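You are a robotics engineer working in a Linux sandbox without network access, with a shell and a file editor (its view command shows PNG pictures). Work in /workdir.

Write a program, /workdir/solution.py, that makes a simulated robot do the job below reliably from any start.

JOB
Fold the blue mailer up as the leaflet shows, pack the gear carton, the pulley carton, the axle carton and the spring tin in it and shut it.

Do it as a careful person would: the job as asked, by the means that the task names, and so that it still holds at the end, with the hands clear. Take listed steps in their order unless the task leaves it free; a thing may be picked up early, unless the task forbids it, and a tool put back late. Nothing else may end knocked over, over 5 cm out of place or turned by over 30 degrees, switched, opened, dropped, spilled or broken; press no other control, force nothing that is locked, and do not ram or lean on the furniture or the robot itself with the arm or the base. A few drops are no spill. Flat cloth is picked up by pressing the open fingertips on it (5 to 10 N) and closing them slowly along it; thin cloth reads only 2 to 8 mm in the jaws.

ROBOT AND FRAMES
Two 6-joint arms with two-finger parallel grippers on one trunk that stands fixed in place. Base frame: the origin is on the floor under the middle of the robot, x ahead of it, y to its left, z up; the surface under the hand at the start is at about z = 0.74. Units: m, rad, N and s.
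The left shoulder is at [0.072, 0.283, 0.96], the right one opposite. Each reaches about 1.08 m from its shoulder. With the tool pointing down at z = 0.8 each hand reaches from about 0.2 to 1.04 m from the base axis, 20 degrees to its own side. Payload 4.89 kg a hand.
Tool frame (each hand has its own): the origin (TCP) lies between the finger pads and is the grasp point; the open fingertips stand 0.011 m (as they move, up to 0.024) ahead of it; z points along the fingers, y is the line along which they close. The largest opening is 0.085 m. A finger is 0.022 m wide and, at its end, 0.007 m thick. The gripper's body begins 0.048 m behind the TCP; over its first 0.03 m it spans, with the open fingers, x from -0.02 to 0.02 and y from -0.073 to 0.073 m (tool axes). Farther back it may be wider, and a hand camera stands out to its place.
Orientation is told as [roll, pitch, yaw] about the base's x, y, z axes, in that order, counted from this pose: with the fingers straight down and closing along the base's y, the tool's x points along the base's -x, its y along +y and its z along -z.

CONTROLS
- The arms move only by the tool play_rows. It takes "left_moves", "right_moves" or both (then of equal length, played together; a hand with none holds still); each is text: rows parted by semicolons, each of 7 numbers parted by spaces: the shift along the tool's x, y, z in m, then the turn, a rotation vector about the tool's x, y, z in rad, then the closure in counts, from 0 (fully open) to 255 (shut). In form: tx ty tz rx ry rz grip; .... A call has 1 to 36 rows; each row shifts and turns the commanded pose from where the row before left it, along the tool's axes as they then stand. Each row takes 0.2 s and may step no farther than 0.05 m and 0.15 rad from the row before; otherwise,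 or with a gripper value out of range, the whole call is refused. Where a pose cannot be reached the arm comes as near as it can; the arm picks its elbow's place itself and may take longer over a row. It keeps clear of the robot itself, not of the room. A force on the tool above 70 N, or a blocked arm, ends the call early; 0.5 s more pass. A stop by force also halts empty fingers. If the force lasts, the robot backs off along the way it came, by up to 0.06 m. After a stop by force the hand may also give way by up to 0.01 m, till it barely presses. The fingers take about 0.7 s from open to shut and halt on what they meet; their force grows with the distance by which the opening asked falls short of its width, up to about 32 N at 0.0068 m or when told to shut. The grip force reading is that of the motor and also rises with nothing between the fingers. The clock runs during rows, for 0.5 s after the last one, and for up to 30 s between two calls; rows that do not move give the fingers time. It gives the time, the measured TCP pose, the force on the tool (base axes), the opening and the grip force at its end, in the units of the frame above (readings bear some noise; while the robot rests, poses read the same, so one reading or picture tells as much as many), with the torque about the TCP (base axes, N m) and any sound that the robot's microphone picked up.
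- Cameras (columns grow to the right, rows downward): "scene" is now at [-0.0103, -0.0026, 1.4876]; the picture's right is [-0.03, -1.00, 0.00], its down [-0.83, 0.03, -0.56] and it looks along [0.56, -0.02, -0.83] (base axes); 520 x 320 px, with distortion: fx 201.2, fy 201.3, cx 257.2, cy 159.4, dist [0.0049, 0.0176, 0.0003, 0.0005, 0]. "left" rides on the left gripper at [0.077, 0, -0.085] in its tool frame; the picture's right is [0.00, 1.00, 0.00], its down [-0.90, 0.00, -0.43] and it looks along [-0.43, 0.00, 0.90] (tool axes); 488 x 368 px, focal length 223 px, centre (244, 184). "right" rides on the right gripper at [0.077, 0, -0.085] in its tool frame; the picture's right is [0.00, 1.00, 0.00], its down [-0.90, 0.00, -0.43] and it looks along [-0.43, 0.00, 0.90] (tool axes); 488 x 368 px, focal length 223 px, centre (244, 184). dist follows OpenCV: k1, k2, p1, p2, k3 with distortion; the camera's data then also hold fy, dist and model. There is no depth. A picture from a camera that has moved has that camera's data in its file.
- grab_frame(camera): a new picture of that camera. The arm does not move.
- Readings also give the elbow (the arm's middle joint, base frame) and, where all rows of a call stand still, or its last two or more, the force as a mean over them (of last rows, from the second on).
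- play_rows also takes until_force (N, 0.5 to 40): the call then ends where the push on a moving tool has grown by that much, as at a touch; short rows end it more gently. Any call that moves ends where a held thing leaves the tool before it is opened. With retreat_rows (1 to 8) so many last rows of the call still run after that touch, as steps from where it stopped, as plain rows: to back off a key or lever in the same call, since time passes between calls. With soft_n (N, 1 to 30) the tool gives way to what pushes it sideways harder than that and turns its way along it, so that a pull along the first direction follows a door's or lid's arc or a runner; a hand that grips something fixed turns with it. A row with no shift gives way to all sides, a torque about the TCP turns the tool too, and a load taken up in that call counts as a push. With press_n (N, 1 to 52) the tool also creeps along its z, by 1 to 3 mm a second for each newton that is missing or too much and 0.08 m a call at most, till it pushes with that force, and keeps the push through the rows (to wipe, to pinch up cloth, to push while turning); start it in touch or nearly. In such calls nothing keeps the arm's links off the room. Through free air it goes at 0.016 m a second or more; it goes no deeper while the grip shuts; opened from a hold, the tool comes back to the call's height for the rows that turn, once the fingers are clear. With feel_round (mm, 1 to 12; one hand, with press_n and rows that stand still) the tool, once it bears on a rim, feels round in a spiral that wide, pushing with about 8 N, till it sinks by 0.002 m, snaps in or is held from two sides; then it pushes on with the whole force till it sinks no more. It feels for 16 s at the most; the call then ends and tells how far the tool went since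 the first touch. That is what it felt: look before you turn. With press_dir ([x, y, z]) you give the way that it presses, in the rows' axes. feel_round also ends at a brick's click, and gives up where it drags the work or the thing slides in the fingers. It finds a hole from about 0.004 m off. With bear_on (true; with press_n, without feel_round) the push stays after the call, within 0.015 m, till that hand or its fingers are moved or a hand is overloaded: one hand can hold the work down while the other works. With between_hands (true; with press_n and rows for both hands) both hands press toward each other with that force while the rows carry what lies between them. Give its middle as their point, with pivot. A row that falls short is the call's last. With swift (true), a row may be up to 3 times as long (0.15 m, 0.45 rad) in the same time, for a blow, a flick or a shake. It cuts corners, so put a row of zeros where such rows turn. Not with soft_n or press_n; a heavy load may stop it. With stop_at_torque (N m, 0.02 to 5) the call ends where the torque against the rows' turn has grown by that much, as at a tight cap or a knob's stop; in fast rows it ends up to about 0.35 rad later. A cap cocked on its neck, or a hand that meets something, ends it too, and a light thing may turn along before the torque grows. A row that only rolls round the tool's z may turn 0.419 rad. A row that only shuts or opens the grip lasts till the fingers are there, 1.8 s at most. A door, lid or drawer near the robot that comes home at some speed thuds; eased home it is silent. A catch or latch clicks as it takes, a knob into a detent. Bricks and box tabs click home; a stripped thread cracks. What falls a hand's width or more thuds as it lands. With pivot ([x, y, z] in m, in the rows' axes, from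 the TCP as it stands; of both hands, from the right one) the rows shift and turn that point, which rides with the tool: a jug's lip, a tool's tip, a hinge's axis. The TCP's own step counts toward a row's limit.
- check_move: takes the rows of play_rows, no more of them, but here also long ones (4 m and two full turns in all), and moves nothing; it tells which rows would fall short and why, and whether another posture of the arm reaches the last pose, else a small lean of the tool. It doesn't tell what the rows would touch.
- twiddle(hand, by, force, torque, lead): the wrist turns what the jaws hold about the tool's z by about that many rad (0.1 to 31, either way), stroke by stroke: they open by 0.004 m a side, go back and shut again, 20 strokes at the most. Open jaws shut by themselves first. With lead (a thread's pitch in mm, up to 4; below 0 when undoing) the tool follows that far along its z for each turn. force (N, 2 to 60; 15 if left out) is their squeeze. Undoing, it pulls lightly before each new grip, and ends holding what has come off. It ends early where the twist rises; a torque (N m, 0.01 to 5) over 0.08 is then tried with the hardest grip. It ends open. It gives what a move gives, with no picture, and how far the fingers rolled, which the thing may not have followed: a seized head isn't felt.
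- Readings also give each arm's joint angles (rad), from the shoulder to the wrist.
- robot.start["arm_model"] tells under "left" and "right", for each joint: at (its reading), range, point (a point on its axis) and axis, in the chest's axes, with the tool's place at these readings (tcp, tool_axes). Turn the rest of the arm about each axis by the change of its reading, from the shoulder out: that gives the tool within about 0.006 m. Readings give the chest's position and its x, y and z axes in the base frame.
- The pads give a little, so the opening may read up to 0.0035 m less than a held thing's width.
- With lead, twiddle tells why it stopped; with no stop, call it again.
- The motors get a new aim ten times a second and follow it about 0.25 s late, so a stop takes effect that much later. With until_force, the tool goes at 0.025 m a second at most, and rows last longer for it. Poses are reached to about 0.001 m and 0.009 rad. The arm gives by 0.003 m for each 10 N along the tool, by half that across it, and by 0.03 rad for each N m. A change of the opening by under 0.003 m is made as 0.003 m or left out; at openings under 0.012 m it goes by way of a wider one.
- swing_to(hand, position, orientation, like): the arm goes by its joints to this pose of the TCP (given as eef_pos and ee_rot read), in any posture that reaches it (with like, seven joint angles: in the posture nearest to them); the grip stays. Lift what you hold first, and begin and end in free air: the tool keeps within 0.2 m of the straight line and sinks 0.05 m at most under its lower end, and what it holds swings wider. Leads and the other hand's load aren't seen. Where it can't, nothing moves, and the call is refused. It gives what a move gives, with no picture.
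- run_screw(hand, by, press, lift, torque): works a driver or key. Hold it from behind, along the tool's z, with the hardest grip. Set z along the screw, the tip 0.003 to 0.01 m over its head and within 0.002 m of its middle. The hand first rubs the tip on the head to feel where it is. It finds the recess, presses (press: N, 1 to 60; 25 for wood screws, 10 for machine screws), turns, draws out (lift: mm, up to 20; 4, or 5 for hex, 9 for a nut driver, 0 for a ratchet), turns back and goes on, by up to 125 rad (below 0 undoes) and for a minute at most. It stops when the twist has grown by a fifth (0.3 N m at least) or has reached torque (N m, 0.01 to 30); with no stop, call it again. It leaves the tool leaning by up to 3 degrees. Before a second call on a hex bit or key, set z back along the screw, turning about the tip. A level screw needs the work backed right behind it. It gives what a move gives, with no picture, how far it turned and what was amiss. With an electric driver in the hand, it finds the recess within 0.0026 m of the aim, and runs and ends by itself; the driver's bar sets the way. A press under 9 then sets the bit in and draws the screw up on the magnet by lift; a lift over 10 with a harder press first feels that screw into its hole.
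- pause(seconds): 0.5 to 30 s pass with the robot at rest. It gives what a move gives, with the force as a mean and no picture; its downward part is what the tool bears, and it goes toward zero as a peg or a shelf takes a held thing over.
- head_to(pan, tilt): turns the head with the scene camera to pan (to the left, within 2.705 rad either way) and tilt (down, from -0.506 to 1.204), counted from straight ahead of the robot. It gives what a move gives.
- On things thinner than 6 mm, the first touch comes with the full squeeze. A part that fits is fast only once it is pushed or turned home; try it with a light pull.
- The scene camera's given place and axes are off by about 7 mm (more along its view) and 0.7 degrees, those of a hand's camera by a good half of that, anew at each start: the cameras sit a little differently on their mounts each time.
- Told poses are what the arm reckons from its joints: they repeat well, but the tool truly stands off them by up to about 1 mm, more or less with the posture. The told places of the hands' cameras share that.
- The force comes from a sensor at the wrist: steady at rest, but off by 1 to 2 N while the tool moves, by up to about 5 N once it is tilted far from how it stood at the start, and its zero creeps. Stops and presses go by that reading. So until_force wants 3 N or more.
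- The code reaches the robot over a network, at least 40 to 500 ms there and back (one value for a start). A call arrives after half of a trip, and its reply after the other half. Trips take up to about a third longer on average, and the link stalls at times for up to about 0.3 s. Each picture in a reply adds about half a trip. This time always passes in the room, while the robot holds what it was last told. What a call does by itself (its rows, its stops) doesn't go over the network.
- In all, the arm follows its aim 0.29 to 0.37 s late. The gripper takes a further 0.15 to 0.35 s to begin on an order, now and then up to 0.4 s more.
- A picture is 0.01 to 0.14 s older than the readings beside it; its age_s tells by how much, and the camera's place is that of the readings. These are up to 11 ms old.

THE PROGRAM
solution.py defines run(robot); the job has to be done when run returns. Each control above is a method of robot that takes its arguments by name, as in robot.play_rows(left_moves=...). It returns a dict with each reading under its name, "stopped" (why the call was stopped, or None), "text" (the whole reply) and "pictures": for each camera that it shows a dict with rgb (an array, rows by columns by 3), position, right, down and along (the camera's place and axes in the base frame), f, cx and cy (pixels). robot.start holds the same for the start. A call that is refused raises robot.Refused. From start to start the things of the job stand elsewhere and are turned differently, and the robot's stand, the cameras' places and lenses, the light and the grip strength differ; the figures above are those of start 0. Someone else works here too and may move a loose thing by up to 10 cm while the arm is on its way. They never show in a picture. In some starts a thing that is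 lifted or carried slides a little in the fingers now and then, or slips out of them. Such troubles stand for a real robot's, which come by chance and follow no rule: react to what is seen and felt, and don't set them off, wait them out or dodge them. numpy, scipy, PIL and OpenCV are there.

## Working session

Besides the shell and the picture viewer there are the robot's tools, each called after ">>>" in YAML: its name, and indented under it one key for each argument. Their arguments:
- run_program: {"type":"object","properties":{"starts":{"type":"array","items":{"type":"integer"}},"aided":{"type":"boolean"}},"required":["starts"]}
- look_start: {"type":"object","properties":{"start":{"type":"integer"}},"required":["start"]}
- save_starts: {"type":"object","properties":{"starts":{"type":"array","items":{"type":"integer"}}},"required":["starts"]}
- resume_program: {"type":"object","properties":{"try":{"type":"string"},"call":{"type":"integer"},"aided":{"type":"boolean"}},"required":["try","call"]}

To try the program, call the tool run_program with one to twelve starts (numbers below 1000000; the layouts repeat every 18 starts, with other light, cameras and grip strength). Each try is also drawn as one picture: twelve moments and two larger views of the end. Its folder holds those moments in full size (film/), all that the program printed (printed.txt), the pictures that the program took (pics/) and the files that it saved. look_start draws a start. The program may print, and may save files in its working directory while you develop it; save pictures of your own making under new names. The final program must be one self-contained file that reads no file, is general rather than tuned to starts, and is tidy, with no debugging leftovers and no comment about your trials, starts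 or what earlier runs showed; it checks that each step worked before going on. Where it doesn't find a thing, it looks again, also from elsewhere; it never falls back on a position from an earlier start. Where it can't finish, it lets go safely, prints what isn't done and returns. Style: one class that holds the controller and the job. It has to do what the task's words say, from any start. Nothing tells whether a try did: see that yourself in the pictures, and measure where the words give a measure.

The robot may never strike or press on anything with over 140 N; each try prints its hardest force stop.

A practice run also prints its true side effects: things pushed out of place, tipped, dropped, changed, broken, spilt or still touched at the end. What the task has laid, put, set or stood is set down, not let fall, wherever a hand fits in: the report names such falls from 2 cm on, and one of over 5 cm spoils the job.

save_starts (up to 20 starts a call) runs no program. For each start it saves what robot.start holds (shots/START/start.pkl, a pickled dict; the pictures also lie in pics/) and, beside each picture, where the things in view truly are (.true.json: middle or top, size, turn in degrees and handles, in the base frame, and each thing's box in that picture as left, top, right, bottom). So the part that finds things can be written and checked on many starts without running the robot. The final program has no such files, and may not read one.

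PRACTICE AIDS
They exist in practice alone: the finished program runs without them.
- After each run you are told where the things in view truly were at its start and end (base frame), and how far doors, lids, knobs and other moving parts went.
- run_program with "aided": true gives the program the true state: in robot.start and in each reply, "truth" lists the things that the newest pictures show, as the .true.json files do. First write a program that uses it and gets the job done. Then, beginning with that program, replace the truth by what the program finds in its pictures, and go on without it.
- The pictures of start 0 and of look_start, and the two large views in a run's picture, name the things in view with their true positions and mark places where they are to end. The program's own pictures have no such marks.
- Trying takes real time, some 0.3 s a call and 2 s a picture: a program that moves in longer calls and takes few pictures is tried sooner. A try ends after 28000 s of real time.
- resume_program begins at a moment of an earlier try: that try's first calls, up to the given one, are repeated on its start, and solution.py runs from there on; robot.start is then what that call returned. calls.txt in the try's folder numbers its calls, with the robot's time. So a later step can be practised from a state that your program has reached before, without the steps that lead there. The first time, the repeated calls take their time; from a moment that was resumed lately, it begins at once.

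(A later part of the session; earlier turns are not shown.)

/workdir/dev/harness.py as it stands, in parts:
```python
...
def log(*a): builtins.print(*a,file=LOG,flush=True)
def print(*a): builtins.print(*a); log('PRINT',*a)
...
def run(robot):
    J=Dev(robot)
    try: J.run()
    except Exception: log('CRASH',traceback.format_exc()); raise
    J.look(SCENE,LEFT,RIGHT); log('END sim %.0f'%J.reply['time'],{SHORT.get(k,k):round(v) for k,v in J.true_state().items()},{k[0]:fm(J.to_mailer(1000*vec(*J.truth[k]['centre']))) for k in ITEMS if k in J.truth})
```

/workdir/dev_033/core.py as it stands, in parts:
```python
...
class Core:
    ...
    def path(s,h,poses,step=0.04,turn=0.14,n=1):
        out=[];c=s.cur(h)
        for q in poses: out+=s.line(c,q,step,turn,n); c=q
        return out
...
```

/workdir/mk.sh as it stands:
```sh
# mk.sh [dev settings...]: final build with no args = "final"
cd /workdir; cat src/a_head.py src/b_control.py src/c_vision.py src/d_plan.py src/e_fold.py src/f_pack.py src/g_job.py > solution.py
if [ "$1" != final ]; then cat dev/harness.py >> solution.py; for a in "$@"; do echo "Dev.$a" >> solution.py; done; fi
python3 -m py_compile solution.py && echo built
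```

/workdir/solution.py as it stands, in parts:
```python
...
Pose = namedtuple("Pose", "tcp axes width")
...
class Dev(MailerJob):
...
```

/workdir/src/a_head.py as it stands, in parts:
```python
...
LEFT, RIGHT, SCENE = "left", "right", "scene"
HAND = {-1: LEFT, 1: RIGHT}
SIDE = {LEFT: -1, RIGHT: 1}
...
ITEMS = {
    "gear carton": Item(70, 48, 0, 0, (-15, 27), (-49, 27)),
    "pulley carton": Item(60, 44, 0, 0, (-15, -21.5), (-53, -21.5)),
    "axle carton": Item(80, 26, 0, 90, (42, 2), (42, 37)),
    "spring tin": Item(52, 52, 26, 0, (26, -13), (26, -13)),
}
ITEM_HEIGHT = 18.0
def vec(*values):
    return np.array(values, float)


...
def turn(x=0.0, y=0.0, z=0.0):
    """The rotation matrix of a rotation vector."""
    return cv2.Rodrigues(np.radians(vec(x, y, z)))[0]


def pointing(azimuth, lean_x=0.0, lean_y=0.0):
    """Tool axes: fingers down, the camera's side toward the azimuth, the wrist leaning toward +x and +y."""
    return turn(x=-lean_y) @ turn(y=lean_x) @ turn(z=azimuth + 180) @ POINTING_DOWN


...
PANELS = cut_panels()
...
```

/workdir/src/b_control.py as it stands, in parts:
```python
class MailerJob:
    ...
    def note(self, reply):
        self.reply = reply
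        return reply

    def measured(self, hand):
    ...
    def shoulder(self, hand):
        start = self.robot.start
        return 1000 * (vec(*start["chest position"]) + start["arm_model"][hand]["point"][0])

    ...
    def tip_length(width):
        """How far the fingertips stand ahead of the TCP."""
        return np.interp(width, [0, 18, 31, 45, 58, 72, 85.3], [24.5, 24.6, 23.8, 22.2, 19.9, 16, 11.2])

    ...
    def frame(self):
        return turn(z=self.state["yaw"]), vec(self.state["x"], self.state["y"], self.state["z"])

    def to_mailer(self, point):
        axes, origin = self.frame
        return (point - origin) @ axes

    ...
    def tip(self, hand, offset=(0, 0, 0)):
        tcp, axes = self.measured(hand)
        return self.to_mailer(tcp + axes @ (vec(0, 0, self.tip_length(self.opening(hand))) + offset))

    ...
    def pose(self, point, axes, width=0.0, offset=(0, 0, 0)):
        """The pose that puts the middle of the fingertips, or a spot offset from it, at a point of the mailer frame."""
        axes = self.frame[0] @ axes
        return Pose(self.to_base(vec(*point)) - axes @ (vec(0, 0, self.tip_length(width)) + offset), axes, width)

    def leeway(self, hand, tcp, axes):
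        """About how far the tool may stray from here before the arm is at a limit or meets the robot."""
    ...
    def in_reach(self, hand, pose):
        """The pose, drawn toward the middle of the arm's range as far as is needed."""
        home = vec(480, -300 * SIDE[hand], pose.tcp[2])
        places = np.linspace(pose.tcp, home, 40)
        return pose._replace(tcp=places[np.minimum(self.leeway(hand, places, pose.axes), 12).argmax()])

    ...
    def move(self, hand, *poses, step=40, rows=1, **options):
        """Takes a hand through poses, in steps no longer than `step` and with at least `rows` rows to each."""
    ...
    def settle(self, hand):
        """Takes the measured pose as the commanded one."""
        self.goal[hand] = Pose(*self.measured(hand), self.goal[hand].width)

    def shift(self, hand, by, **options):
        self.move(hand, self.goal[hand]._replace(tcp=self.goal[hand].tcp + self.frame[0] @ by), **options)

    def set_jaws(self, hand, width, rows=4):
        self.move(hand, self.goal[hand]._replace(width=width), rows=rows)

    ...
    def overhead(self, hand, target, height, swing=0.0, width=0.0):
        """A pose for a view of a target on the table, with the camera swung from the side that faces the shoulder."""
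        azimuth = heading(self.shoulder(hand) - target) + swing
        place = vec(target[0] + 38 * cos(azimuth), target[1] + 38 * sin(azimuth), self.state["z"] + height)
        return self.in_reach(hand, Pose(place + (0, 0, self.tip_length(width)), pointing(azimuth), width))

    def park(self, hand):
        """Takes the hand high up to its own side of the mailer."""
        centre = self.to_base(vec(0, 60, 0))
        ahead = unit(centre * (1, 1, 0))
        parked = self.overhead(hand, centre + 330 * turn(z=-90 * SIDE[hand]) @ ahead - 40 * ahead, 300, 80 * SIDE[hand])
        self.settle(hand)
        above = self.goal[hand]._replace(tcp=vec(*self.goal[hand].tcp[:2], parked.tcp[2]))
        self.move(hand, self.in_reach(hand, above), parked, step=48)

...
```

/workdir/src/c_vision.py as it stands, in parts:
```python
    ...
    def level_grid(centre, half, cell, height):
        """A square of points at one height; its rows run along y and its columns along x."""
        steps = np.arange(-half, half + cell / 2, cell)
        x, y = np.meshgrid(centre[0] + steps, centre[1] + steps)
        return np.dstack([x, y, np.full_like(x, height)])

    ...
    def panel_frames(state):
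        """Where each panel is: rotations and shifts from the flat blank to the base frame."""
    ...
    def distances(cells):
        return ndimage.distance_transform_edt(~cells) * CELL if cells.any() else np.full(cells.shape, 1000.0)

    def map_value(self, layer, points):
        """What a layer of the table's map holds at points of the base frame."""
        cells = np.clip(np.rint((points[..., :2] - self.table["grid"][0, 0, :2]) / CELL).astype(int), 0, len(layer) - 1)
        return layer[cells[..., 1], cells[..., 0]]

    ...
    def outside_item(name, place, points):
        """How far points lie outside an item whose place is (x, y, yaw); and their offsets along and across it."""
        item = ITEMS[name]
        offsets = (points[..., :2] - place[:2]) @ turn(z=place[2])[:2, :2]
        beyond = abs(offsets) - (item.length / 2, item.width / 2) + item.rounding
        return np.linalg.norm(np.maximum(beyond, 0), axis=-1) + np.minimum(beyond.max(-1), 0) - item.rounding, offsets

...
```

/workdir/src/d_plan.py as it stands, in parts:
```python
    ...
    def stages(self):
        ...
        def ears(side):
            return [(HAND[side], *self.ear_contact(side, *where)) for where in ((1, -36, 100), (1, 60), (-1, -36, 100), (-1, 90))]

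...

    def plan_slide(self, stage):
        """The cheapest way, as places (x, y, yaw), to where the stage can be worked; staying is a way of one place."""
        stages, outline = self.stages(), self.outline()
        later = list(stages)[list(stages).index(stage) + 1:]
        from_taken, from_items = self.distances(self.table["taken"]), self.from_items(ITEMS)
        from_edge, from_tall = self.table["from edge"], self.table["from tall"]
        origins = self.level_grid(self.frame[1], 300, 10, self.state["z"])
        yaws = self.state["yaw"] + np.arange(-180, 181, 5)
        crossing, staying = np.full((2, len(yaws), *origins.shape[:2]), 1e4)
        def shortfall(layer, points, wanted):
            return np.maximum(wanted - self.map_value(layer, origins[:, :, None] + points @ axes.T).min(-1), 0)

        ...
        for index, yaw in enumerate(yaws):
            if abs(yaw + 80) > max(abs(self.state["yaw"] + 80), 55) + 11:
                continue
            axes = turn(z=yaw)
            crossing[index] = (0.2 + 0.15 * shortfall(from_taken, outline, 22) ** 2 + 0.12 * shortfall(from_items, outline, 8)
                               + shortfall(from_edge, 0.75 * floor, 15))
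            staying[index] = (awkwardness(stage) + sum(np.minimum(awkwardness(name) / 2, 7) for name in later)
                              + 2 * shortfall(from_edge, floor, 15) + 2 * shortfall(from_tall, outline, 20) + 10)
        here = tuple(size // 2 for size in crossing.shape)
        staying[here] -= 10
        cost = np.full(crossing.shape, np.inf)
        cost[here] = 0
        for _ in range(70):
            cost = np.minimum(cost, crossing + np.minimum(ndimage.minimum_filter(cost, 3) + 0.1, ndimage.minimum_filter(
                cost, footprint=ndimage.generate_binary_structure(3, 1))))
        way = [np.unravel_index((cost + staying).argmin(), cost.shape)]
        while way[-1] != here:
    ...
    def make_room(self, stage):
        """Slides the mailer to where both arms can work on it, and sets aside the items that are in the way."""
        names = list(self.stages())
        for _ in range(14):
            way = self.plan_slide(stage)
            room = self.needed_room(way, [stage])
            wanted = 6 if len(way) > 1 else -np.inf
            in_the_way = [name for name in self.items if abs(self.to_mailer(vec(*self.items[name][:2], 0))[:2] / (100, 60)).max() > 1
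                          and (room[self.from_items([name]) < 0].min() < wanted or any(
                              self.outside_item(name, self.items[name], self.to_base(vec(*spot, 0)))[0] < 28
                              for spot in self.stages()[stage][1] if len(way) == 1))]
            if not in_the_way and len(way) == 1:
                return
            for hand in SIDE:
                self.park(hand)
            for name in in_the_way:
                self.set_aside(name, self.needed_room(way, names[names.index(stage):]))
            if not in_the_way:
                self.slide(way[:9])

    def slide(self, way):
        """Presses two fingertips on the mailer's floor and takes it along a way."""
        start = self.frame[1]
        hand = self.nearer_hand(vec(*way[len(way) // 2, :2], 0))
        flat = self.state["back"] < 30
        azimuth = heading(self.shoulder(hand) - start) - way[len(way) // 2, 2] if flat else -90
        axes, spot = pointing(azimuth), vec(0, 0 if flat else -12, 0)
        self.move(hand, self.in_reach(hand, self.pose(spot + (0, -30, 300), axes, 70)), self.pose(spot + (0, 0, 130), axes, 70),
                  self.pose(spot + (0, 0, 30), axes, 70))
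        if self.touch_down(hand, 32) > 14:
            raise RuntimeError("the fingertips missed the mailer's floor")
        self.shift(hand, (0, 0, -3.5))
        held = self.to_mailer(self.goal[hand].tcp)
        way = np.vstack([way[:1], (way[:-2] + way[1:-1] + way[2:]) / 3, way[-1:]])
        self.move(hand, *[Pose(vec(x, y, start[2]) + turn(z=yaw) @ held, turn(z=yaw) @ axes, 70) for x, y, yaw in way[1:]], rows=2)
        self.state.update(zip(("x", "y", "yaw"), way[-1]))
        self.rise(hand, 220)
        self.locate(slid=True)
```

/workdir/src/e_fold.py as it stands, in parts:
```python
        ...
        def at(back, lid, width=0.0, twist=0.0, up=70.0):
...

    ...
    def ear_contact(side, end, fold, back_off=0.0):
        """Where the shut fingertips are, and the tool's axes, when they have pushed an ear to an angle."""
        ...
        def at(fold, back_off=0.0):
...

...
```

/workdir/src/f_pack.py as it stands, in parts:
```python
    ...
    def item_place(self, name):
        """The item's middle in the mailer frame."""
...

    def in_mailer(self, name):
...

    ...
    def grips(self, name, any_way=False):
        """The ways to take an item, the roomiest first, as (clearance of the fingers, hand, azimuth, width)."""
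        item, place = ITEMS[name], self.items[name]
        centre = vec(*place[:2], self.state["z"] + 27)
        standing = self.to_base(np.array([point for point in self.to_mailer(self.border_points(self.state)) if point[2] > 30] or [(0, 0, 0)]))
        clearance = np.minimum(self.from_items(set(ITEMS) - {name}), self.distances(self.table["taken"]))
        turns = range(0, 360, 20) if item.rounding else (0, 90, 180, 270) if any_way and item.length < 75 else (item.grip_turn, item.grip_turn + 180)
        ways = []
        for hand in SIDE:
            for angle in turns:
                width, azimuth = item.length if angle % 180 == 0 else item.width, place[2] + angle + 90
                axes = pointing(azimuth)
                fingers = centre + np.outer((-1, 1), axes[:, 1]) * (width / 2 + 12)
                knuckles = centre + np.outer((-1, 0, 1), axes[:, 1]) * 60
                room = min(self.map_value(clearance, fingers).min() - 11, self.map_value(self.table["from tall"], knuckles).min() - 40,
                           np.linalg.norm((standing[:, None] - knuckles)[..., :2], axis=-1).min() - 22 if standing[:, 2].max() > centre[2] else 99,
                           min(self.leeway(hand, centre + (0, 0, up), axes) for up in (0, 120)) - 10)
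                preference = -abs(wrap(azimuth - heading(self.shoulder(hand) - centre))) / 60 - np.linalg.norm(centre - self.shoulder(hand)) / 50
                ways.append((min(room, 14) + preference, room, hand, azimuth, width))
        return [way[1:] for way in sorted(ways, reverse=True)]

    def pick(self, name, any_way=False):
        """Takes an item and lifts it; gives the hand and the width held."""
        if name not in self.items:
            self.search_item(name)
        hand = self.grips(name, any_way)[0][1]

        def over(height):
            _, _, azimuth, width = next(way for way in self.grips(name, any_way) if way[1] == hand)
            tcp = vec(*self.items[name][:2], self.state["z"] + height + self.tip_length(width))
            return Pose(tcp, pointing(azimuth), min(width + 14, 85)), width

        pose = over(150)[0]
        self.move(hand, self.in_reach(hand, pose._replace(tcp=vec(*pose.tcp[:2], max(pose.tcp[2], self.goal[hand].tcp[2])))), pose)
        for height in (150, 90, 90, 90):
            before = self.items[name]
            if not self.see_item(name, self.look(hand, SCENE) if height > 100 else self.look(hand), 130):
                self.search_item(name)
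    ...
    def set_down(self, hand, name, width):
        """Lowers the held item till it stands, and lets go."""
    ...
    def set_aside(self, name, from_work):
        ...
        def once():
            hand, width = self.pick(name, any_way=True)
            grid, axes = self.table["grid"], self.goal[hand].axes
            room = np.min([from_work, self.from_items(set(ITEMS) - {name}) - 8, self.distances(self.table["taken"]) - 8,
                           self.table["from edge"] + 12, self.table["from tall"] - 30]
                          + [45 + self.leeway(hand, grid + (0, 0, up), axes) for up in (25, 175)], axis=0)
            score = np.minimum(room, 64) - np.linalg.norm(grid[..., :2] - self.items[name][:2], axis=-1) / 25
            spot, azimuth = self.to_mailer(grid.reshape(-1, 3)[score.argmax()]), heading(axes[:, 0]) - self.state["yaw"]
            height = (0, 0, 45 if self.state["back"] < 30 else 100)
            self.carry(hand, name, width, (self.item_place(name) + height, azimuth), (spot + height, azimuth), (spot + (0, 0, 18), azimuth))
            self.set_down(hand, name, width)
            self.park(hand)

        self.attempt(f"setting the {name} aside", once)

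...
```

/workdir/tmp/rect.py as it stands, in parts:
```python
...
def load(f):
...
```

```bash
cd /workdir; python3 - <<'E'
s=open('src/b_control.py').read()
s=s.replace('''        self.reply = reply
        return reply
''','''        self.reply = {**self.reply, **reply}
        return reply
''')
open('src/b_control.py','w').write(s)
s=open('dev/harness.py').read()
s=s.replace("log('CRASH',traceback.format_exc()); raise","log('CRASH',traceback.format_exc()); return")
open('dev/harness.py','w').write(s)
E
cat > tmp/mock.py <<'E'
"""kinematic dry run: python3 tmp/mock.py [v] starts"""
exec(open('/workdir/tmp/lib.py').read())
import traceback
from scipy.spatial import cKDTree
G={}; exec(open('/workdir/dev/geo.py').read(),G)
HULL={w:G['hull'](w) for w in range(0,90,5)}
cv2.setNumThreads(1)
class Robot:
    class Refused(Exception): pass
    def __init__(s):
        s.start=pickle.load(open('/workdir/shots/0/start.pkl','rb')); s.r={k:v for k,v in s.start.items() if k not in('pictures',)}; s.t=0; s.calls=0
    def play_rows(s,left_moves=None,right_moves=None,**o):
        h=LEFT if left_moves else RIGHT; rows=np.array([r.split() for r in (left_moves or right_moves).split(';')],float)
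        assert 1<=len(rows)<=36 and np.linalg.norm(rows[:,:3],axis=1).max()<=.05 and np.linalg.norm(rows[:,3:6],axis=1).max()<=.15,rows
        s.t+=.2*len(rows)+.9; s.calls+=1
        return dict(stopped=None,text='',time=s.t)
    def pause(s,seconds): s.t+=seconds; return dict(stopped=None,text='',time=s.t)
    def head_to(s,pan,tilt): return dict(stopped=None,text='')
class Mock(MailerJob):
    def __init__(s,n,verbose):
        super().__init__(Robot()); s.n=n; s.v=verbose; s.at=dict(s.goal); s.out={}; s.ev=[]
    def measured(s,h): return (s.at[h].tcp,s.at[h].axes) if hasattr(s,'at') else super().measured(h)
    def opening(s,h): return s.at[h].width if hasattr(s,'at') else super().opening(h)
    def pts(s,p):
        H=HULL[int(round(p.width/5))*5]; return p.tcp+(H[:,:3]+(0,0,s.tip_length(p.width)))@p.axes.T,H[:,3]
    def flag(s,k,v):
        if v<s.out.get(k,(999,))[0]: s.out[k]=(v,)
    def play(s,h,path,**o):
        fr=[f.name+':%d'%f.lineno for f in traceback.extract_stack()[:-1] if f.name not in('move','play','shift','<lambda>','touch_down')][-1]
        other=cKDTree(s.pts(s.at[HAND[-SIDE[h]]])[0]); op=s.at[HAND[-SIDE[h]]]; F=list(zip(PANELS,s.slabs,*s.panel_frames(s.state)))
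        for p in path:
            lw=s.leeway(h,p.tcp,p.axes)
            if lw<3: s.flag((fr,h[0],'leeway'),lw)
            W,part=s.pts(p); d=other.query(W,distance_upper_bound=40)[0].min()
            if d<15: s.flag((fr,h[0],'hands'),d)
            d=np.linalg.norm(p.tcp-242*p.axes[:,2]-op.tcp+242*op.axes[:,2])
            if d<200: s.flag((fr,h[0],'wrists'),d)
            if s.table:
                m=W[:,2]<s.state['z']+275
                if m.any():
                    d=s.map_value(s.table['from tall'],W[m]).min()
                    if d<10: s.flag((fr,h[0],'tall'),d)
                m=W[:,2]<s.state['z']+70
                if m.any() and s.map_value(s.table['taken'],W[m]).any(): s.flag((fr,h[0],'taken'),0)
                m=W[:,2]<s.state['z']+20
                for nm,pl in s.items.items():
                    if m.any() and not any(k in fr for k in('pick','carry','set_down','push_item')):
                        d=s.outside_item(nm,pl,W[m])[0].min()
                        if d<3: s.flag((fr,h[0],nm[:4]),d)
                if s.v and not any(k in fr for k in s.CONTACT):
                    for nm,sl,A,t in F:
                        d=(((W-t)@A)@sl[:,:3].T+sl[:,3]).max(1); i=d.argmin()
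                        if d[i]<6: s.flag((fr,h[0],nm,G['PART'][int(part[i])]),d[i])
        r=super().play(h,path,**o); s.at[h]=path[-1]; return r
    CONTACT=('bear_down','feel_edge','lift_back','raise_front','press_back','straighten','fold_ear','roll_side','fold_wing','crease_tuck','shut_lid','land','rise')
    def touch_down(s,h,depth=25,force=4):
        fr=traceback.extract_stack()[-2].name; z0=s.tip(h)[2]
        z=max({'land':-.4,'hold_panel':8,'slide':4.8,'survey':2.6,'hold_rim':66,'pick':-9,'set_down':7,'push_item':-9,'roll_side':67,'shut_lid':68}[fr],z0-depth)
        s.shift(h,(0,0,z-z0),step=3); return z
    def feel_edge(s,h,d,f,first=5): s.shift(h,d*(first+2))
    def force(s,h): return vec(0,0,s.holds.get(h,0))
    def look(s,*c): s.robot.t+=.4*len(c); return []
    def track(s,views,expected,*a): s.state.update(expected or {})
    def search_mailer(s,*a): s.m=pickle.load(open(f'/workdir/tmp/map{s.n}.pkl','rb')); return {k:s.m[0][k] for k in('x','y','yaw')},.9
    def calibrate(s,*a): s.state.update(s.m[0])
    def map_table(s,v): s.table=s.m[1]
    def find_items(s,v): s.items=s.m[2]
    def see_item(s,*a): return True
    def check_grip(s,*a): pass
    def slide(s,w): s.ev.append('slide%d(%d,%d,%d)'%(len(w)-1,*w[-1])); super().slide(w)
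    def set_aside(s,n,r): a=s.items[n]; super().set_aside(n,r); s.ev.append('aside-%s%d'%(n[0],np.linalg.norm((s.items[n]-a)[:2])))
    def steps(s):
        def w(m):
            def f(what,*a):
                s.out={}; s.ev=[]
                try: m(what,*a)
                finally:
                    if s.out or s.ev: print('  ',what,*s.ev,*['[%s %.0f]'%(' '.join(k),v[0]) for k,v in s.out.items()],flush=True)
            return f
        return [(what,w(m),*a) for what,m,*a in super().steps()]
if __name__=='__main__':
    a=sys.argv[1:]; v=a[0]=='v'
    for n in a[v:]:
        J=Mock(int(n),v); print('start',n); J.run(); print('   time %.0f calls %d'%(J.robot.t,J.robot.calls))
E
sh mk.sh final; time python3 tmp/mock.py v 28
```

```text
built
start 28
   holding the blank slide2(566,-147,-57) [slide:815 r floor tip 2] [slide:817 r floor tip -1] [slide:820 r floor tip -1] [hold_panel:831 l left inner wall tip -0] [hold_panel:831 l left rim tip 5]
   lifting the back wall [lift_back:894 r wrists 199]
   holding for the right ears [hold_wall:839 l front tip -1]
   holding for the left side [hold_wall:839 r front tip -1]
   holding for the right side [hold_wall:839 l front tip -1]
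   holding for the lid's flaps [hold_wall:839 r front tip -1]
   creasing the tuck flap [crease_tuck:1108 l wrists 162] [crease_tuck:1110 l wrists 173]
   making room for packing slide5(606,-97,-57) [slide:815 r floor tip 2] [slide:817 r floor tip -1] [slide:820 r floor tip -1] [slide:820 r back knuckle -1] [slide:820 r lid knuckle 5] [slide:820 r lid body -1] [slide:820 r back tip 0]
   packing the gear carton [set_jaws:251 l gear -2] [set_down:1239 l floor tip 4] [push_item:1273 l right wing knuckle -0] [push_item:1274 l right wing knuckle -0] [push_item:1274 l floor tip 5] [push_item:1275 l floor tip 5] [push_item:1275 l right wing knuckle 3] [push_item:1276 l floor tip 5]
   packing the pulley carton [set_jaws:251 l pull -3] [set_down:1239 l floor tip 4] [push_item:1274 l floor tip 5] [push_item:1275 l floor tip 5] [push_item:1276 l floor tip 5]
   packing the axle carton [set_jaws:251 l axle -3] [set_down:1239 l floor tip 4] [set_jaws:251 l floor tip 5] [set_jaws:251 l back knuckle 5] [set_jaws:251 l lid knuckle 6] [push_item:1274 l floor tip 5] [push_item:1275 l floor tip 5] [push_item:1276 l floor tip 5]
   packing the spring tin [set_jaws:251 l spri -4] [set_down:1239 l floor tip 4]
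   holding for shutting [hold_rim:848 r right rim tip 3] [hold_rim:848 r right outer wall tip 2] [hold_rim:848 r right front ear tip 5] [hold_rim:848 r right inner wall tip 5]
   shutting the lid [shut_lid:1135 l wrists 194] [rise:298 l wrists 198]
The mailer is folded, packed and shut.
   time 859 calls 304
real	0m28.780s
user	0m27.155s
sys	0m0.904s
```

```bash
cd /workdir; (python3 tmp/mock.py 18 19 20 21 22 23 > tmp/m1.txt 2>&1 &  python3 tmp/mock.py 24 25 26 27 29 > tmp/m2.txt 2>&1; wait); cat tmp/m1.txt tmp/m2.txt | sed -E 's/\[set_jaws[^]]*\]//g; s/\[[a-z_0-9:]* [lr] wrists (1[6-9].|200)\]//g' | grep -E '\[|slide|aside|start|time|Error|line|Giving|Not' | cut -c1-420
```

```text
start 18
   holding the blank aside-g50 aside-p189 aside-a113 slide7(521,-43,-95)   
   folding the left back ear [fold_ear:1000 l tall 5]
   holding for the right side slide3(551,-23,-80)
   folding the left wing [fold_wing:1082 l tall 5]
   time 945 calls 345
start 19
   finding the blank [park:314 l wrists 90] [park:314 l hands 2] [park:314 r hands 2] [park:314 r wrists 87]
   holding the blank aside-s41 slide8(379,-452,-137) 
   holding for the right ears aside-a53 slide8(459,-432,-132) slide4(499,-392,-112) [park:314 r leeway -2] [pick:1207 r wrists 111] [pick:1207 r hands 3]  [park:314 r wrists 158]
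   folding the left back ear [fold_ear:999 l tall 0] [fold_ear:1000 l tall 0] [fold_ear:1000 l taken 0] [fold_ear:1001 l tall 0] [fold_ear:1001 l taken 0]
   holding for the lid's flaps aside-a49 aside-s65 slide8(459,-312,-92) slide5(479,-262,-67)   
   making room for packing aside-a345 slide8(519,-182,-37) slide6(579,-122,-17)  [once:1360 r tall 0]
   packing the gear carton [pick:1207 r tall 0] [pick:1207 r hands 1] [pick:1207 r wrists 20] [pick:1216 r hands 3] [pick:1216 r wrists 73] [pick:1218 r hands 2] [pick:1218 r wrists 126] [pick:1219 r hands 4] [pick:1219 r wrists 158]    [pick:1223 r hands 3] [pick:1223 r wrists 151] [carry:1234 r hands 1] [carry:1234 r wrists 74] [pack:1299 r tall 0]
   packing the pulley carton [pick:1207 r tall 0] [pick:1207 r wrists 115] [pick:1207 r hands 7] [pick:1216 r wrists 127]     [carry:1234 r wrists 115] [carry:1234 r hands 1] [pack:1299 r tall 0]
   packing the axle carton [pick:1207 r tall 0]  [carry:1234 r tall 0] [set_down:1239 r tall 0]  [set_down:1243 r tall 0] [pack:1299 r tall 0]
   packing the spring tin [pick:1207 r tall 0] [pick:1207 r hands 1] [pick:1207 r wrists 68] [pick:1216 r hands 1] [pick:1216 r wrists 84] [pick:1218 r hands 2] [pick:1218 r wrists 131] [pick:1219 r hands 2]     [pick:1223 r hands 2] [pick:1223 r wrists 154] [carry:1234 r hands 0] [carry:1234 r wrists 94] [pack:1299 r tall 0]
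   holding for shutting [once:1360 r tall 0] [hold_rim:847 r tall 0] [hold_rim:848 r tall 0] [bear_down:289 r tall 0]
   time 1140 calls 416
start 20
   holding the blank aside-g31 slide7(463,-169,-87) 
   making room for packing slide8(423,-89,-122)
   time 895 calls 321
start 21
   holding the blank aside-g26 aside-g20 slide8(609,-158,-17) slide8(569,-158,-57) 
   making room for packing slide5(619,-108,-52)
   packing the gear carton [pick:1207 r wrists 53] [pick:1207 r hands 1] [pick:1216 r hands 3] [pick:1216 r wrists 77] [pick:1218 r hands 3] [pick:1218 r wrists 129] [pick:1219 r hands 1]     [pick:1223 r hands 3] [pick:1223 r wrists 153] [carry:1234 r hands 1] [carry:1234 r wrists 83]
   time 944 calls 342
start 22
   holding the blank aside-g56 aside-a54 aside-s456 slide8(373,-104,-88)   
   holding for the right ears aside-a177 slide6(433,-44,-108) 
   packing the axle carton aside-a95 
   time 1002 calls 374
start 23
   holding the blank aside-s44 slide8(703,-111,-92) slide8(633,-91,-132) slide1(623,-81,-137) 
   holding for the right ears aside-a137 slide8(673,-31,-97) slide1(683,-21,-92) 
   folding the left back ear [fold_ear:999 l tall 0] [fold_ear:1000 l tall 0] [fold_ear:1000 l taken 0] [fold_ear:1001 l tall 5] [fold_ear:1001 l taken 0]
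   folding the left wing [fold_wing:1082 l tall 0] [fold_wing:1086 l tall 0]
   making room for packing slide6(643,18,-62)
   packing the gear carton aside-g113 
   packing the pulley carton [pick:1207 r hands 0]    
   time 1031 calls 376
start 24
   holding the blank aside-a54 aside-s92 slide8(558,-82,-77) slide3(528,-52,-92)  
   holding for the right side slide3(548,-42,-77)
   time 927 calls 338
start 25
   holding the blank aside-g84 aside-p158 slide5(420,-147,-86)  
   making room for packing slide6(440,-87,-116)
   time 917 calls 333
start 26
   holding the blank aside-s87 slide6(370,-107,-87)  [hold_panel:830 l taken 0] [hold_panel:831 l taken 0] [bear_down:289 l taken 0]
   holding for the right ears aside-a108 aside-s295 slide7(440,-57,-107)  
   packing the pulley carton aside-p127 
   time 973 calls 361
start 27
   holding the blank aside-a57 aside-s35 slide8(530,-55,-89) aside-g25   
   holding for the right side slide3(540,-45,-74)
   time 950 calls 349
start 29
   holding the blank slide8(621,-82,-79) slide8(601,-62,-119) slide2(581,-42,-129)
   holding for the right ears slide8(591,-82,-89) slide6(591,-92,-59)
   time 929 calls 326
```

```bash
cd /workdir; python3 - <<'E'
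s=open('src/b_control.py').read()
i=s.index('    def park(self, hand):')
s=s[:i]+'''    def park(self, hand, work=None):
        """Takes the hand high up to its own side, out of the way of work at a point or at the mailer."""
        side, work = SIDE[hand], self.frame[1] if work is None else work
        parked = self.overhead(hand, vec(420, -side * np.clip(430 - side * work[1], 150, 500), 0), 300, 80 * side)
        if np.linalg.norm(self.measured(hand)[0] - parked.tcp) > 15:
            self.settle(hand)
            above = self.goal[hand]._replace(tcp=vec(*self.goal[hand].tcp[:2], parked.tcp[2]))
            self.move(hand, self.in_reach(hand, above), parked, step=48)

    @staticmethod
    def perch_place(side):
        """Where a hand waits between steps: in front of its corner of the mailer, which its camera sees between the jaws."""
        return vec(170 * side, -70, 200), pointing(-90 + 50 * side, 17 * side, -14)

    def perch(self, hand):
        self.move(hand, self.in_reach(hand, self.pose(*self.perch_place(SIDE[hand]), 85)))
'''
open('src/b_control.py','w').write(s)
import re
for f in 'e_fold','f_pack','g_job':
    s=open(f'src/{f}.py').read()
    s=re.sub(r'self\.move\((\w+), self\.perch\(\1\)\)',r'self.perch(\1)',s)
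    open(f'src/{f}.py','w').write(s)
s=open('src/d_plan.py').read()
i=s.index('    def plan_slide(self, stage):'); j=s.index('        here = tuple(')
s=s[:i]+'''    def shortfall(self, layer, places, wanted):
        """By how much the nearest of some places (last axis but one) is nearer than wanted, on a map of distances."""
        return np.maximum(wanted - self.map_value(layer, places).min(-1), 0)

    def awkwardness(self, stage, origins, yaw, from_taken, from_items):
        """What it costs to work a stage with the mailer at each origin; about 10 is worth a slide."""
        (poses, landings), axes = stage, turn(z=yaw)
        leeway = np.min([self.leeway(hand, origins + axes @ (point - 24.5 * tool[:, 2]), axes @ tool) for hand, point, tool in poses], axis=0)
        hands = np.array([point - back * tool[:, 2] for *_, point, tool in poses + [self.perch_place(side) for side in HAND]
                          for back in (0, 100, 200, 300)])
        cost = np.maximum(36 - leeway, 0) ** 2 / 14
        cost += self.shortfall(self.table["from tall"], origins[..., None, :] + hands[hands[:, 2] < 310] @ axes.T, 70) / 2
        for x, y in landings:
            spot = origins[..., None, :] + axes @ (x, y, 0)
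            cost += 4 * self.shortfall(self.table["from edge"], spot, 25) + 4 * self.shortfall(from_taken, spot, 35)
            cost += 2 * self.shortfall(self.table["from tall"], spot, 70) + 5 * (self.shortfall(from_items, spot, 28) > 0)
        return cost

    def plan_slide(self, name):
        """The cheapest way, as places (x, y, yaw), to where a stage can be worked; staying is a way of one place."""
        stages, outline = self.stages(), self.outline()
        stage, *later = list(stages.values())[list(stages).index(name):]
        from_taken, from_items, from_edge = self.distances(self.table["taken"]), self.from_items(ITEMS), self.table["from edge"]
        if self.awkwardness(stage, self.frame[1], self.state["yaw"], from_taken, from_items) < 10:
            return vec(self.state["x"], self.state["y"], self.state["yaw"])[None]
        origins = self.level_grid(self.frame[1], 300, 10, self.state["z"])
        yaws = self.state["yaw"] + np.arange(-180, 181, 5)
        crossing, staying = np.full((2, len(yaws), *origins.shape[:2]), 1e4)
        floor = np.array([(x, y, 0) for x in (-108, 108) for y in (-61.5, 61.5)])
        for index, yaw in enumerate(yaws):
            if abs(yaw + 80) > max(abs(self.state["yaw"] + 80), 55) + 11:
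                continue
            card, corners, core = (origins[:, :, None] + points @ turn(z=yaw).T for points in (outline, floor, 0.75 * floor))
            crossing[index] = (0.2 + 0.15 * self.shortfall(from_taken, card, 22) ** 2 + 0.12 * self.shortfall(from_items, card, 8)
                               + self.shortfall(from_edge, core, 15))
            staying[index] = (self.awkwardness(stage, origins, yaw, from_taken, from_items)
                              + sum(np.minimum(self.awkwardness(other, origins, yaw, from_taken, from_items) / 2, 7) for other in later)
                              + 2 * self.shortfall(from_edge, corners, 15) + 2 * self.shortfall(self.table["from tall"], card, 20) + 10)
'''+s[j:]
s=s.replace('''        if self.touch_down(hand, 32) > 14:''','''        if self.touch_down(hand, 32) > 14 + ITEM_HEIGHT * any(map(self.in_mailer, ITEMS)):''')
s=s.replace('''in_the_way = [name for name in self.items if abs(self.to_mailer(vec(*self.items[name][:2], 0))[:2] / (100, 60)).max() > 1
''','''in_the_way = [name for name in self.items if not self.in_mailer(name)
''')
s=s.replace('''            return [(HAND[side], *self.ear_contact(side, *where)) for where in ((1, -36, 100), (1, 60), (-1, -36, 100), (-1, 90))]''','''            return [(HAND[side], *self.ear_contact(side, *where)) for where in ((1, -36), (1, -36, 100), (1, 60), (-1, -36, 100), (-1, 90))]''')
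open('src/d_plan.py','w').write(s)
s=open('src/f_pack.py').read()
s=s.replace(''' / 60 - np.linalg.norm(centre - self.shoulder(hand)) / 50''',''' / 60 - 7 * (hand == RIGHT)''')
s=s.replace('''        hand = self.grips(name, any_way)[0][1]

''','''        hand = self.grips(name, any_way)[0][1]
        if hand == RIGHT or self.item_place(name)[0] > -80:
            self.park(HAND[-SIDE[hand]], self.items[name])

''')
s=s.replace('''            self.set_down(hand, name, width)
            self.park(hand)

''','''            self.set_down(hand, name, width)
            self.park(hand)

''')
open('src/f_pack.py','w').write(s)
E
cat > tmp/mk.sh <<'E'
cd /workdir; sh mk.sh final; (python3 tmp/mock.py ${1:-18 19 20 21 22 23} > tmp/m1.txt 2>&1 &  python3 tmp/mock.py ${2:-24 25 26 27 28 29} > tmp/m2.txt 2>&1; wait); cat tmp/m1.txt tmp/m2.txt | sed -E 's/\[set_jaws[^]]*\]//g; s/\[[a-z_0-9:]* [lr] wrists (1[6-9].|200)\]//g' | grep -E '\[|slide|aside|start|Error|line|Giving|Not' | cut -c1-300
E
sh tmp/mk.sh
```

```text
built
start 18
   holding the blank aside-g51 aside-p189 aside-a58 slide8(511,-33,-90)   
   holding for the right side slide3(521,-23,-75)
start 19
   holding the blank aside-s41 slide8(379,-452,-137) 
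   holding for the right ears aside-a23 slide8(459,-452,-137) slide4(499,-412,-117) 
   holding for the left side aside-a126 slide6(479,-352,-102) 
   folding the left back ear [fold_ear:1007 l tall 5]
   holding for the lid's flaps slide8(479,-272,-102) slide4(469,-232,-102)
   making room for packing aside-a128 slide8(499,-192,-62) slide8(569,-132,-22) slide2(579,-112,-12)  [perch:322 r tall 0]
   packing the gear carton [pick:1216 r tall 0]  [perch:322 r tall 0]
   packing the pulley carton [pick:1216 r tall 0]  [perch:322 r tall 0]
   packing the axle carton aside-a272 [park:314 r tall 0]  [carry:1243 l tall 0]
   packing the spring tin  [perch:322 r tall 0]
   holding for shutting [perch:322 r tall 0] [hold_rim:854 r tall 0] [hold_rim:855 r tall 0] [bear_down:289 r tall 0]
start 20
   holding the blank aside-g42 aside-a165 slide8(473,-179,-67) slide1(483,-169,-62)  
   making room for packing slide8(503,-89,-77) slide2(523,-69,-87)
start 21
   holding the blank aside-g26 aside-g20 slide8(609,-158,-17) slide8(569,-158,-57) 
   making room for packing slide5(619,-108,-52)
start 22
   holding the blank aside-a45 slide8(353,-144,-103) slide8(393,-64,-143)  [slide:827 l leeway -3]
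   lifting the back wall [land:269 r tall 5] [land:270 r tall 5] [lift_back:892 r tall 5] 
   holding for the right ears aside-g40 aside-a200 slide7(423,-34,-108)  
start 23
   holding the blank aside-g166 aside-p456 aside-a288 aside-s266 slide8(633,-91,-87) slide8(553,-11,-127)     [carry:1243 l taken 0] [set_down:1248 l taken 0] 
   holding for the left side slide8(573,-61,-87) slide4(593,-61,-67)
   folding the left back ear [fold_ear:1008 l taken 0]
start 24
   holding the blank aside-a54 aside-s77 aside-g53 slide8(548,-72,-77) slide3(518,-42,-92)   
   holding for the right side slide3(538,-32,-77)
start 25
   holding the blank aside-g84 aside-p158 aside-a227 slide8(390,-117,-111)   
   holding for the right ears slide7(460,-77,-111)
start 26
   holding the blank aside-a76 slide8(390,-57,-142) 
   lifting the back wall [land:269 r tall 7] [land:270 r tall 7] 
   holding for the right ears slide7(430,-37,-107)
   packing the pulley carton aside-p87 
start 27
   holding the blank aside-a57 aside-s35 slide8(530,-55,-89) aside-g25   
   holding for the right side slide3(540,-45,-74)
start 28
   holding the blank slide4(556,-167,-67)
   making room for packing slide6(616,-107,-52)
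start 29
   holding the blank slide8(621,-82,-79) slide8(591,-62,-119)
   lifting the back wall [lift_back:899 r leeway 3] 
   holding for the right side slide8(591,-62,-79) slide2(591,-42,-69)
```

```bash
cd /workdir; grep -n -B3 -A2 "would" runs/034_start19/log.txt | cut -c1-200 | head -30; grep -l check_move runs/*/solution.py | head; python3 - <<'E'
import pickle
s=pickle.load(open('shots/0/start.pkl','rb')); print(s['text'][:300] if 'text' in s else s.keys())
E
grep -h -A12 "check_move" $(grep -l check_move runs/*/solution.py | tail -1) | head -40
```

```text
2-#2 l 606.5 -150.7 300.6 e -0.2 -0.6 0.6 F -0.2 -0.3 -0.1 w0 o -0 -0 0
3-#2 r 125.5 -701.6 300.8 e -0.7 0.0 0.8 F -0.3 -0.3 0.1 w0 o -0 -0 -0
4-LOOK #5  ('scene', 'left', 'right') {} @380 -501 1 y-98 t0
5:   ! left hand out of reach, approached as far as the arm can: row 6 (row 6: the arm would meet
6-#6 l 439.5 -258.3 301.1 e 0.0 0.0 0.0 F 0.3 0.5 0.5 w0 o 0 0 0
7-LOOK #7  ('left',) {} @380 -501 1 y-98 t0
8:   ! left hand out of reach, approached as far as the arm can: row 1 (row 1: the arm would meet
9-#8 l 439.5 -258.1 301.1 e 0.0 0.0 0.0 F 0.1 0.9 0.5 w0 o 0 0 -0
10-LOOK #9  ('left',) {} @380 -501 1 y-98 t0
11:   ! left hand out of reach, approached as far as the arm can: row 1 (row 1: the arm would meet
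12-#10 l 439.6 -258.4 299.7 e 0.0 0.0 0.0 F 0.1 0.7 0.7 w0 o 0 0 0
13-LOOK #11  ('left',) {} @380 -501 1 y-98 t0
14:   ! left hand out of reach, approached as far as the arm can: row 1 (row 1: the arm would meet
15-#12 l 439.6 -258.3 299.8 e 0.0 0.0 0.0 F 0.0 0.8 0.6 w0 o 0 -0 0
16-LOOK #13  ('left',) {} @380 -501 1 y-98 t0
--
30-#26 l 449.8 649.9 321.1 e -0.3 -0.1 1.1 F 0.2 0.6 0.8 w0 o 0 -0 0
31-#26 r 448.8 -750.8 320.5 e -1.2 -0.8 0.5 F 0.0 -0.5 0.0 w0 o 0 1 1
32-CM 330 -50 -90 
33:   front: right hand would fall short: row 2 (row 2: the arm would meet the robot's body; short by 0.01 m and 0.0 rad; no clear posture reaches the last pose from here; it does with the tool turned
34-   frontpress: every row is in reach 
35-   fearR: every row is in reach 
36-   fearL: every row is in reach 
37:   bearR: right hand would fall short: row 2 (row 2: the arm would meet the robot's body; short by 0.073 m and 0.0 rad; no clear posture reaches the last pose from here; it does with the tool turne
38-   bearL: every row is in reach 
39-   holdR: every row is in reach 
--
43-   wingL: every row is in reach 
44-   sideH: every row is in reach
45-CM 390 -450 -90 
runs/004_start7/solution.py
runs/034_start18/solution.py
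runs/034_start19/solution.py
runs/034_start20/solution.py
runs/034_start21/solution.py
runs/034_start22/solution.py
runs/034_start23/solution.py
runs/034_start24/solution.py
runs/034_start25/solution.py
runs/034_start26/solution.py
time: 0.0
left_eef_pos: [0.5362, 0.3275, 1.0305]
left_ee_rot: [0.0, 0.0, 0.0]
left_wrist_force: [0.0, 0.0, 0.0]
left_moment: [0.0, 0.0, 0.0]
left_gripper_width: 0.0853
left_grip_force: 0.1
left_joint angles: [-0.087, -0.021, 0.0, 1.883, 1.861, 1.571, -0.087]
left_elbow: [0.0511, 0.412, 1.3848]
right
            t=robot.check_move(**{h+'_moves':row(p0,R0_,mid,Q)+';'+row(mid,Q,q,Q)})['text']
            out.append(name+': '+t.replace('\n',' | ')[:330])
        s.log('CM',x,y,a,*['\n   '+o for o in out])
    s.trueM()
    if st%18 in (1,3,13): return
    # sliding
    s.mv2([s.P((-140,0,250),ori(180,-15),85),s.P((-140,0,15),ori(180,-15),85)],[s.P((140,0,250),ori(0,15),85),s.P((140,0,15),ori(0,15),85)])
    s.down(L); s.down(R)
    if st%2: s.free(L,100)
    hs=[R] if st%2 else [L,R]
    for h in hs: s.shift(h,(0,0,-3))
    rel={h:(s.toM(s.cmd[h][0]),s.MR.T@s.cmd[h][1]) for h in hs}
    x0,y0,a0=*m['centre'][:2],m['yaw']; P={h:[] for h in hs}
```

```bash
cd /workdir; cat > dev/x_reach.py <<'E'

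_run=run
def run(robot):
    if not os.getcwd().endswith('start19'): return _run(robot)
    J=Dev(robot)
    for rp in ((420,-500,1060),(300,-800,1060),(650,-650,900)):
        J.move(RIGHT,Pose(vec(*rp),pointing(-150),0))
        for z in (820,1060):
            o=[]
            for x in (280,360,440,520,600):
                a=J.goal[LEFT]; rows=[]
                for y in [100]+list(range(0,-620,-20)):
                    b=Pose(vec(x,y,z),pointing(90),0); rows.append(' '.join('%.5f'%v for v in np.r_[(b.tcp-a.tcp)@a.axes/1000,Rotation.from_matrix(a.axes.T@b.axes).as_rotvec()])+' 255'); a=b
                t=robot.check_move(left_moves=';'.join(rows))['text']; m=re.search(r'row (\d+): ([^;]*)',t)
                o.append('x%d:%s'%(x,m and '%d %s'%(-20*(int(m[1])-2),m[2][-22:])))
            log(rp,z,*o)
E
sh mk.sh; cat dev/x_reach.py >> solution.py
```

```text
built
```

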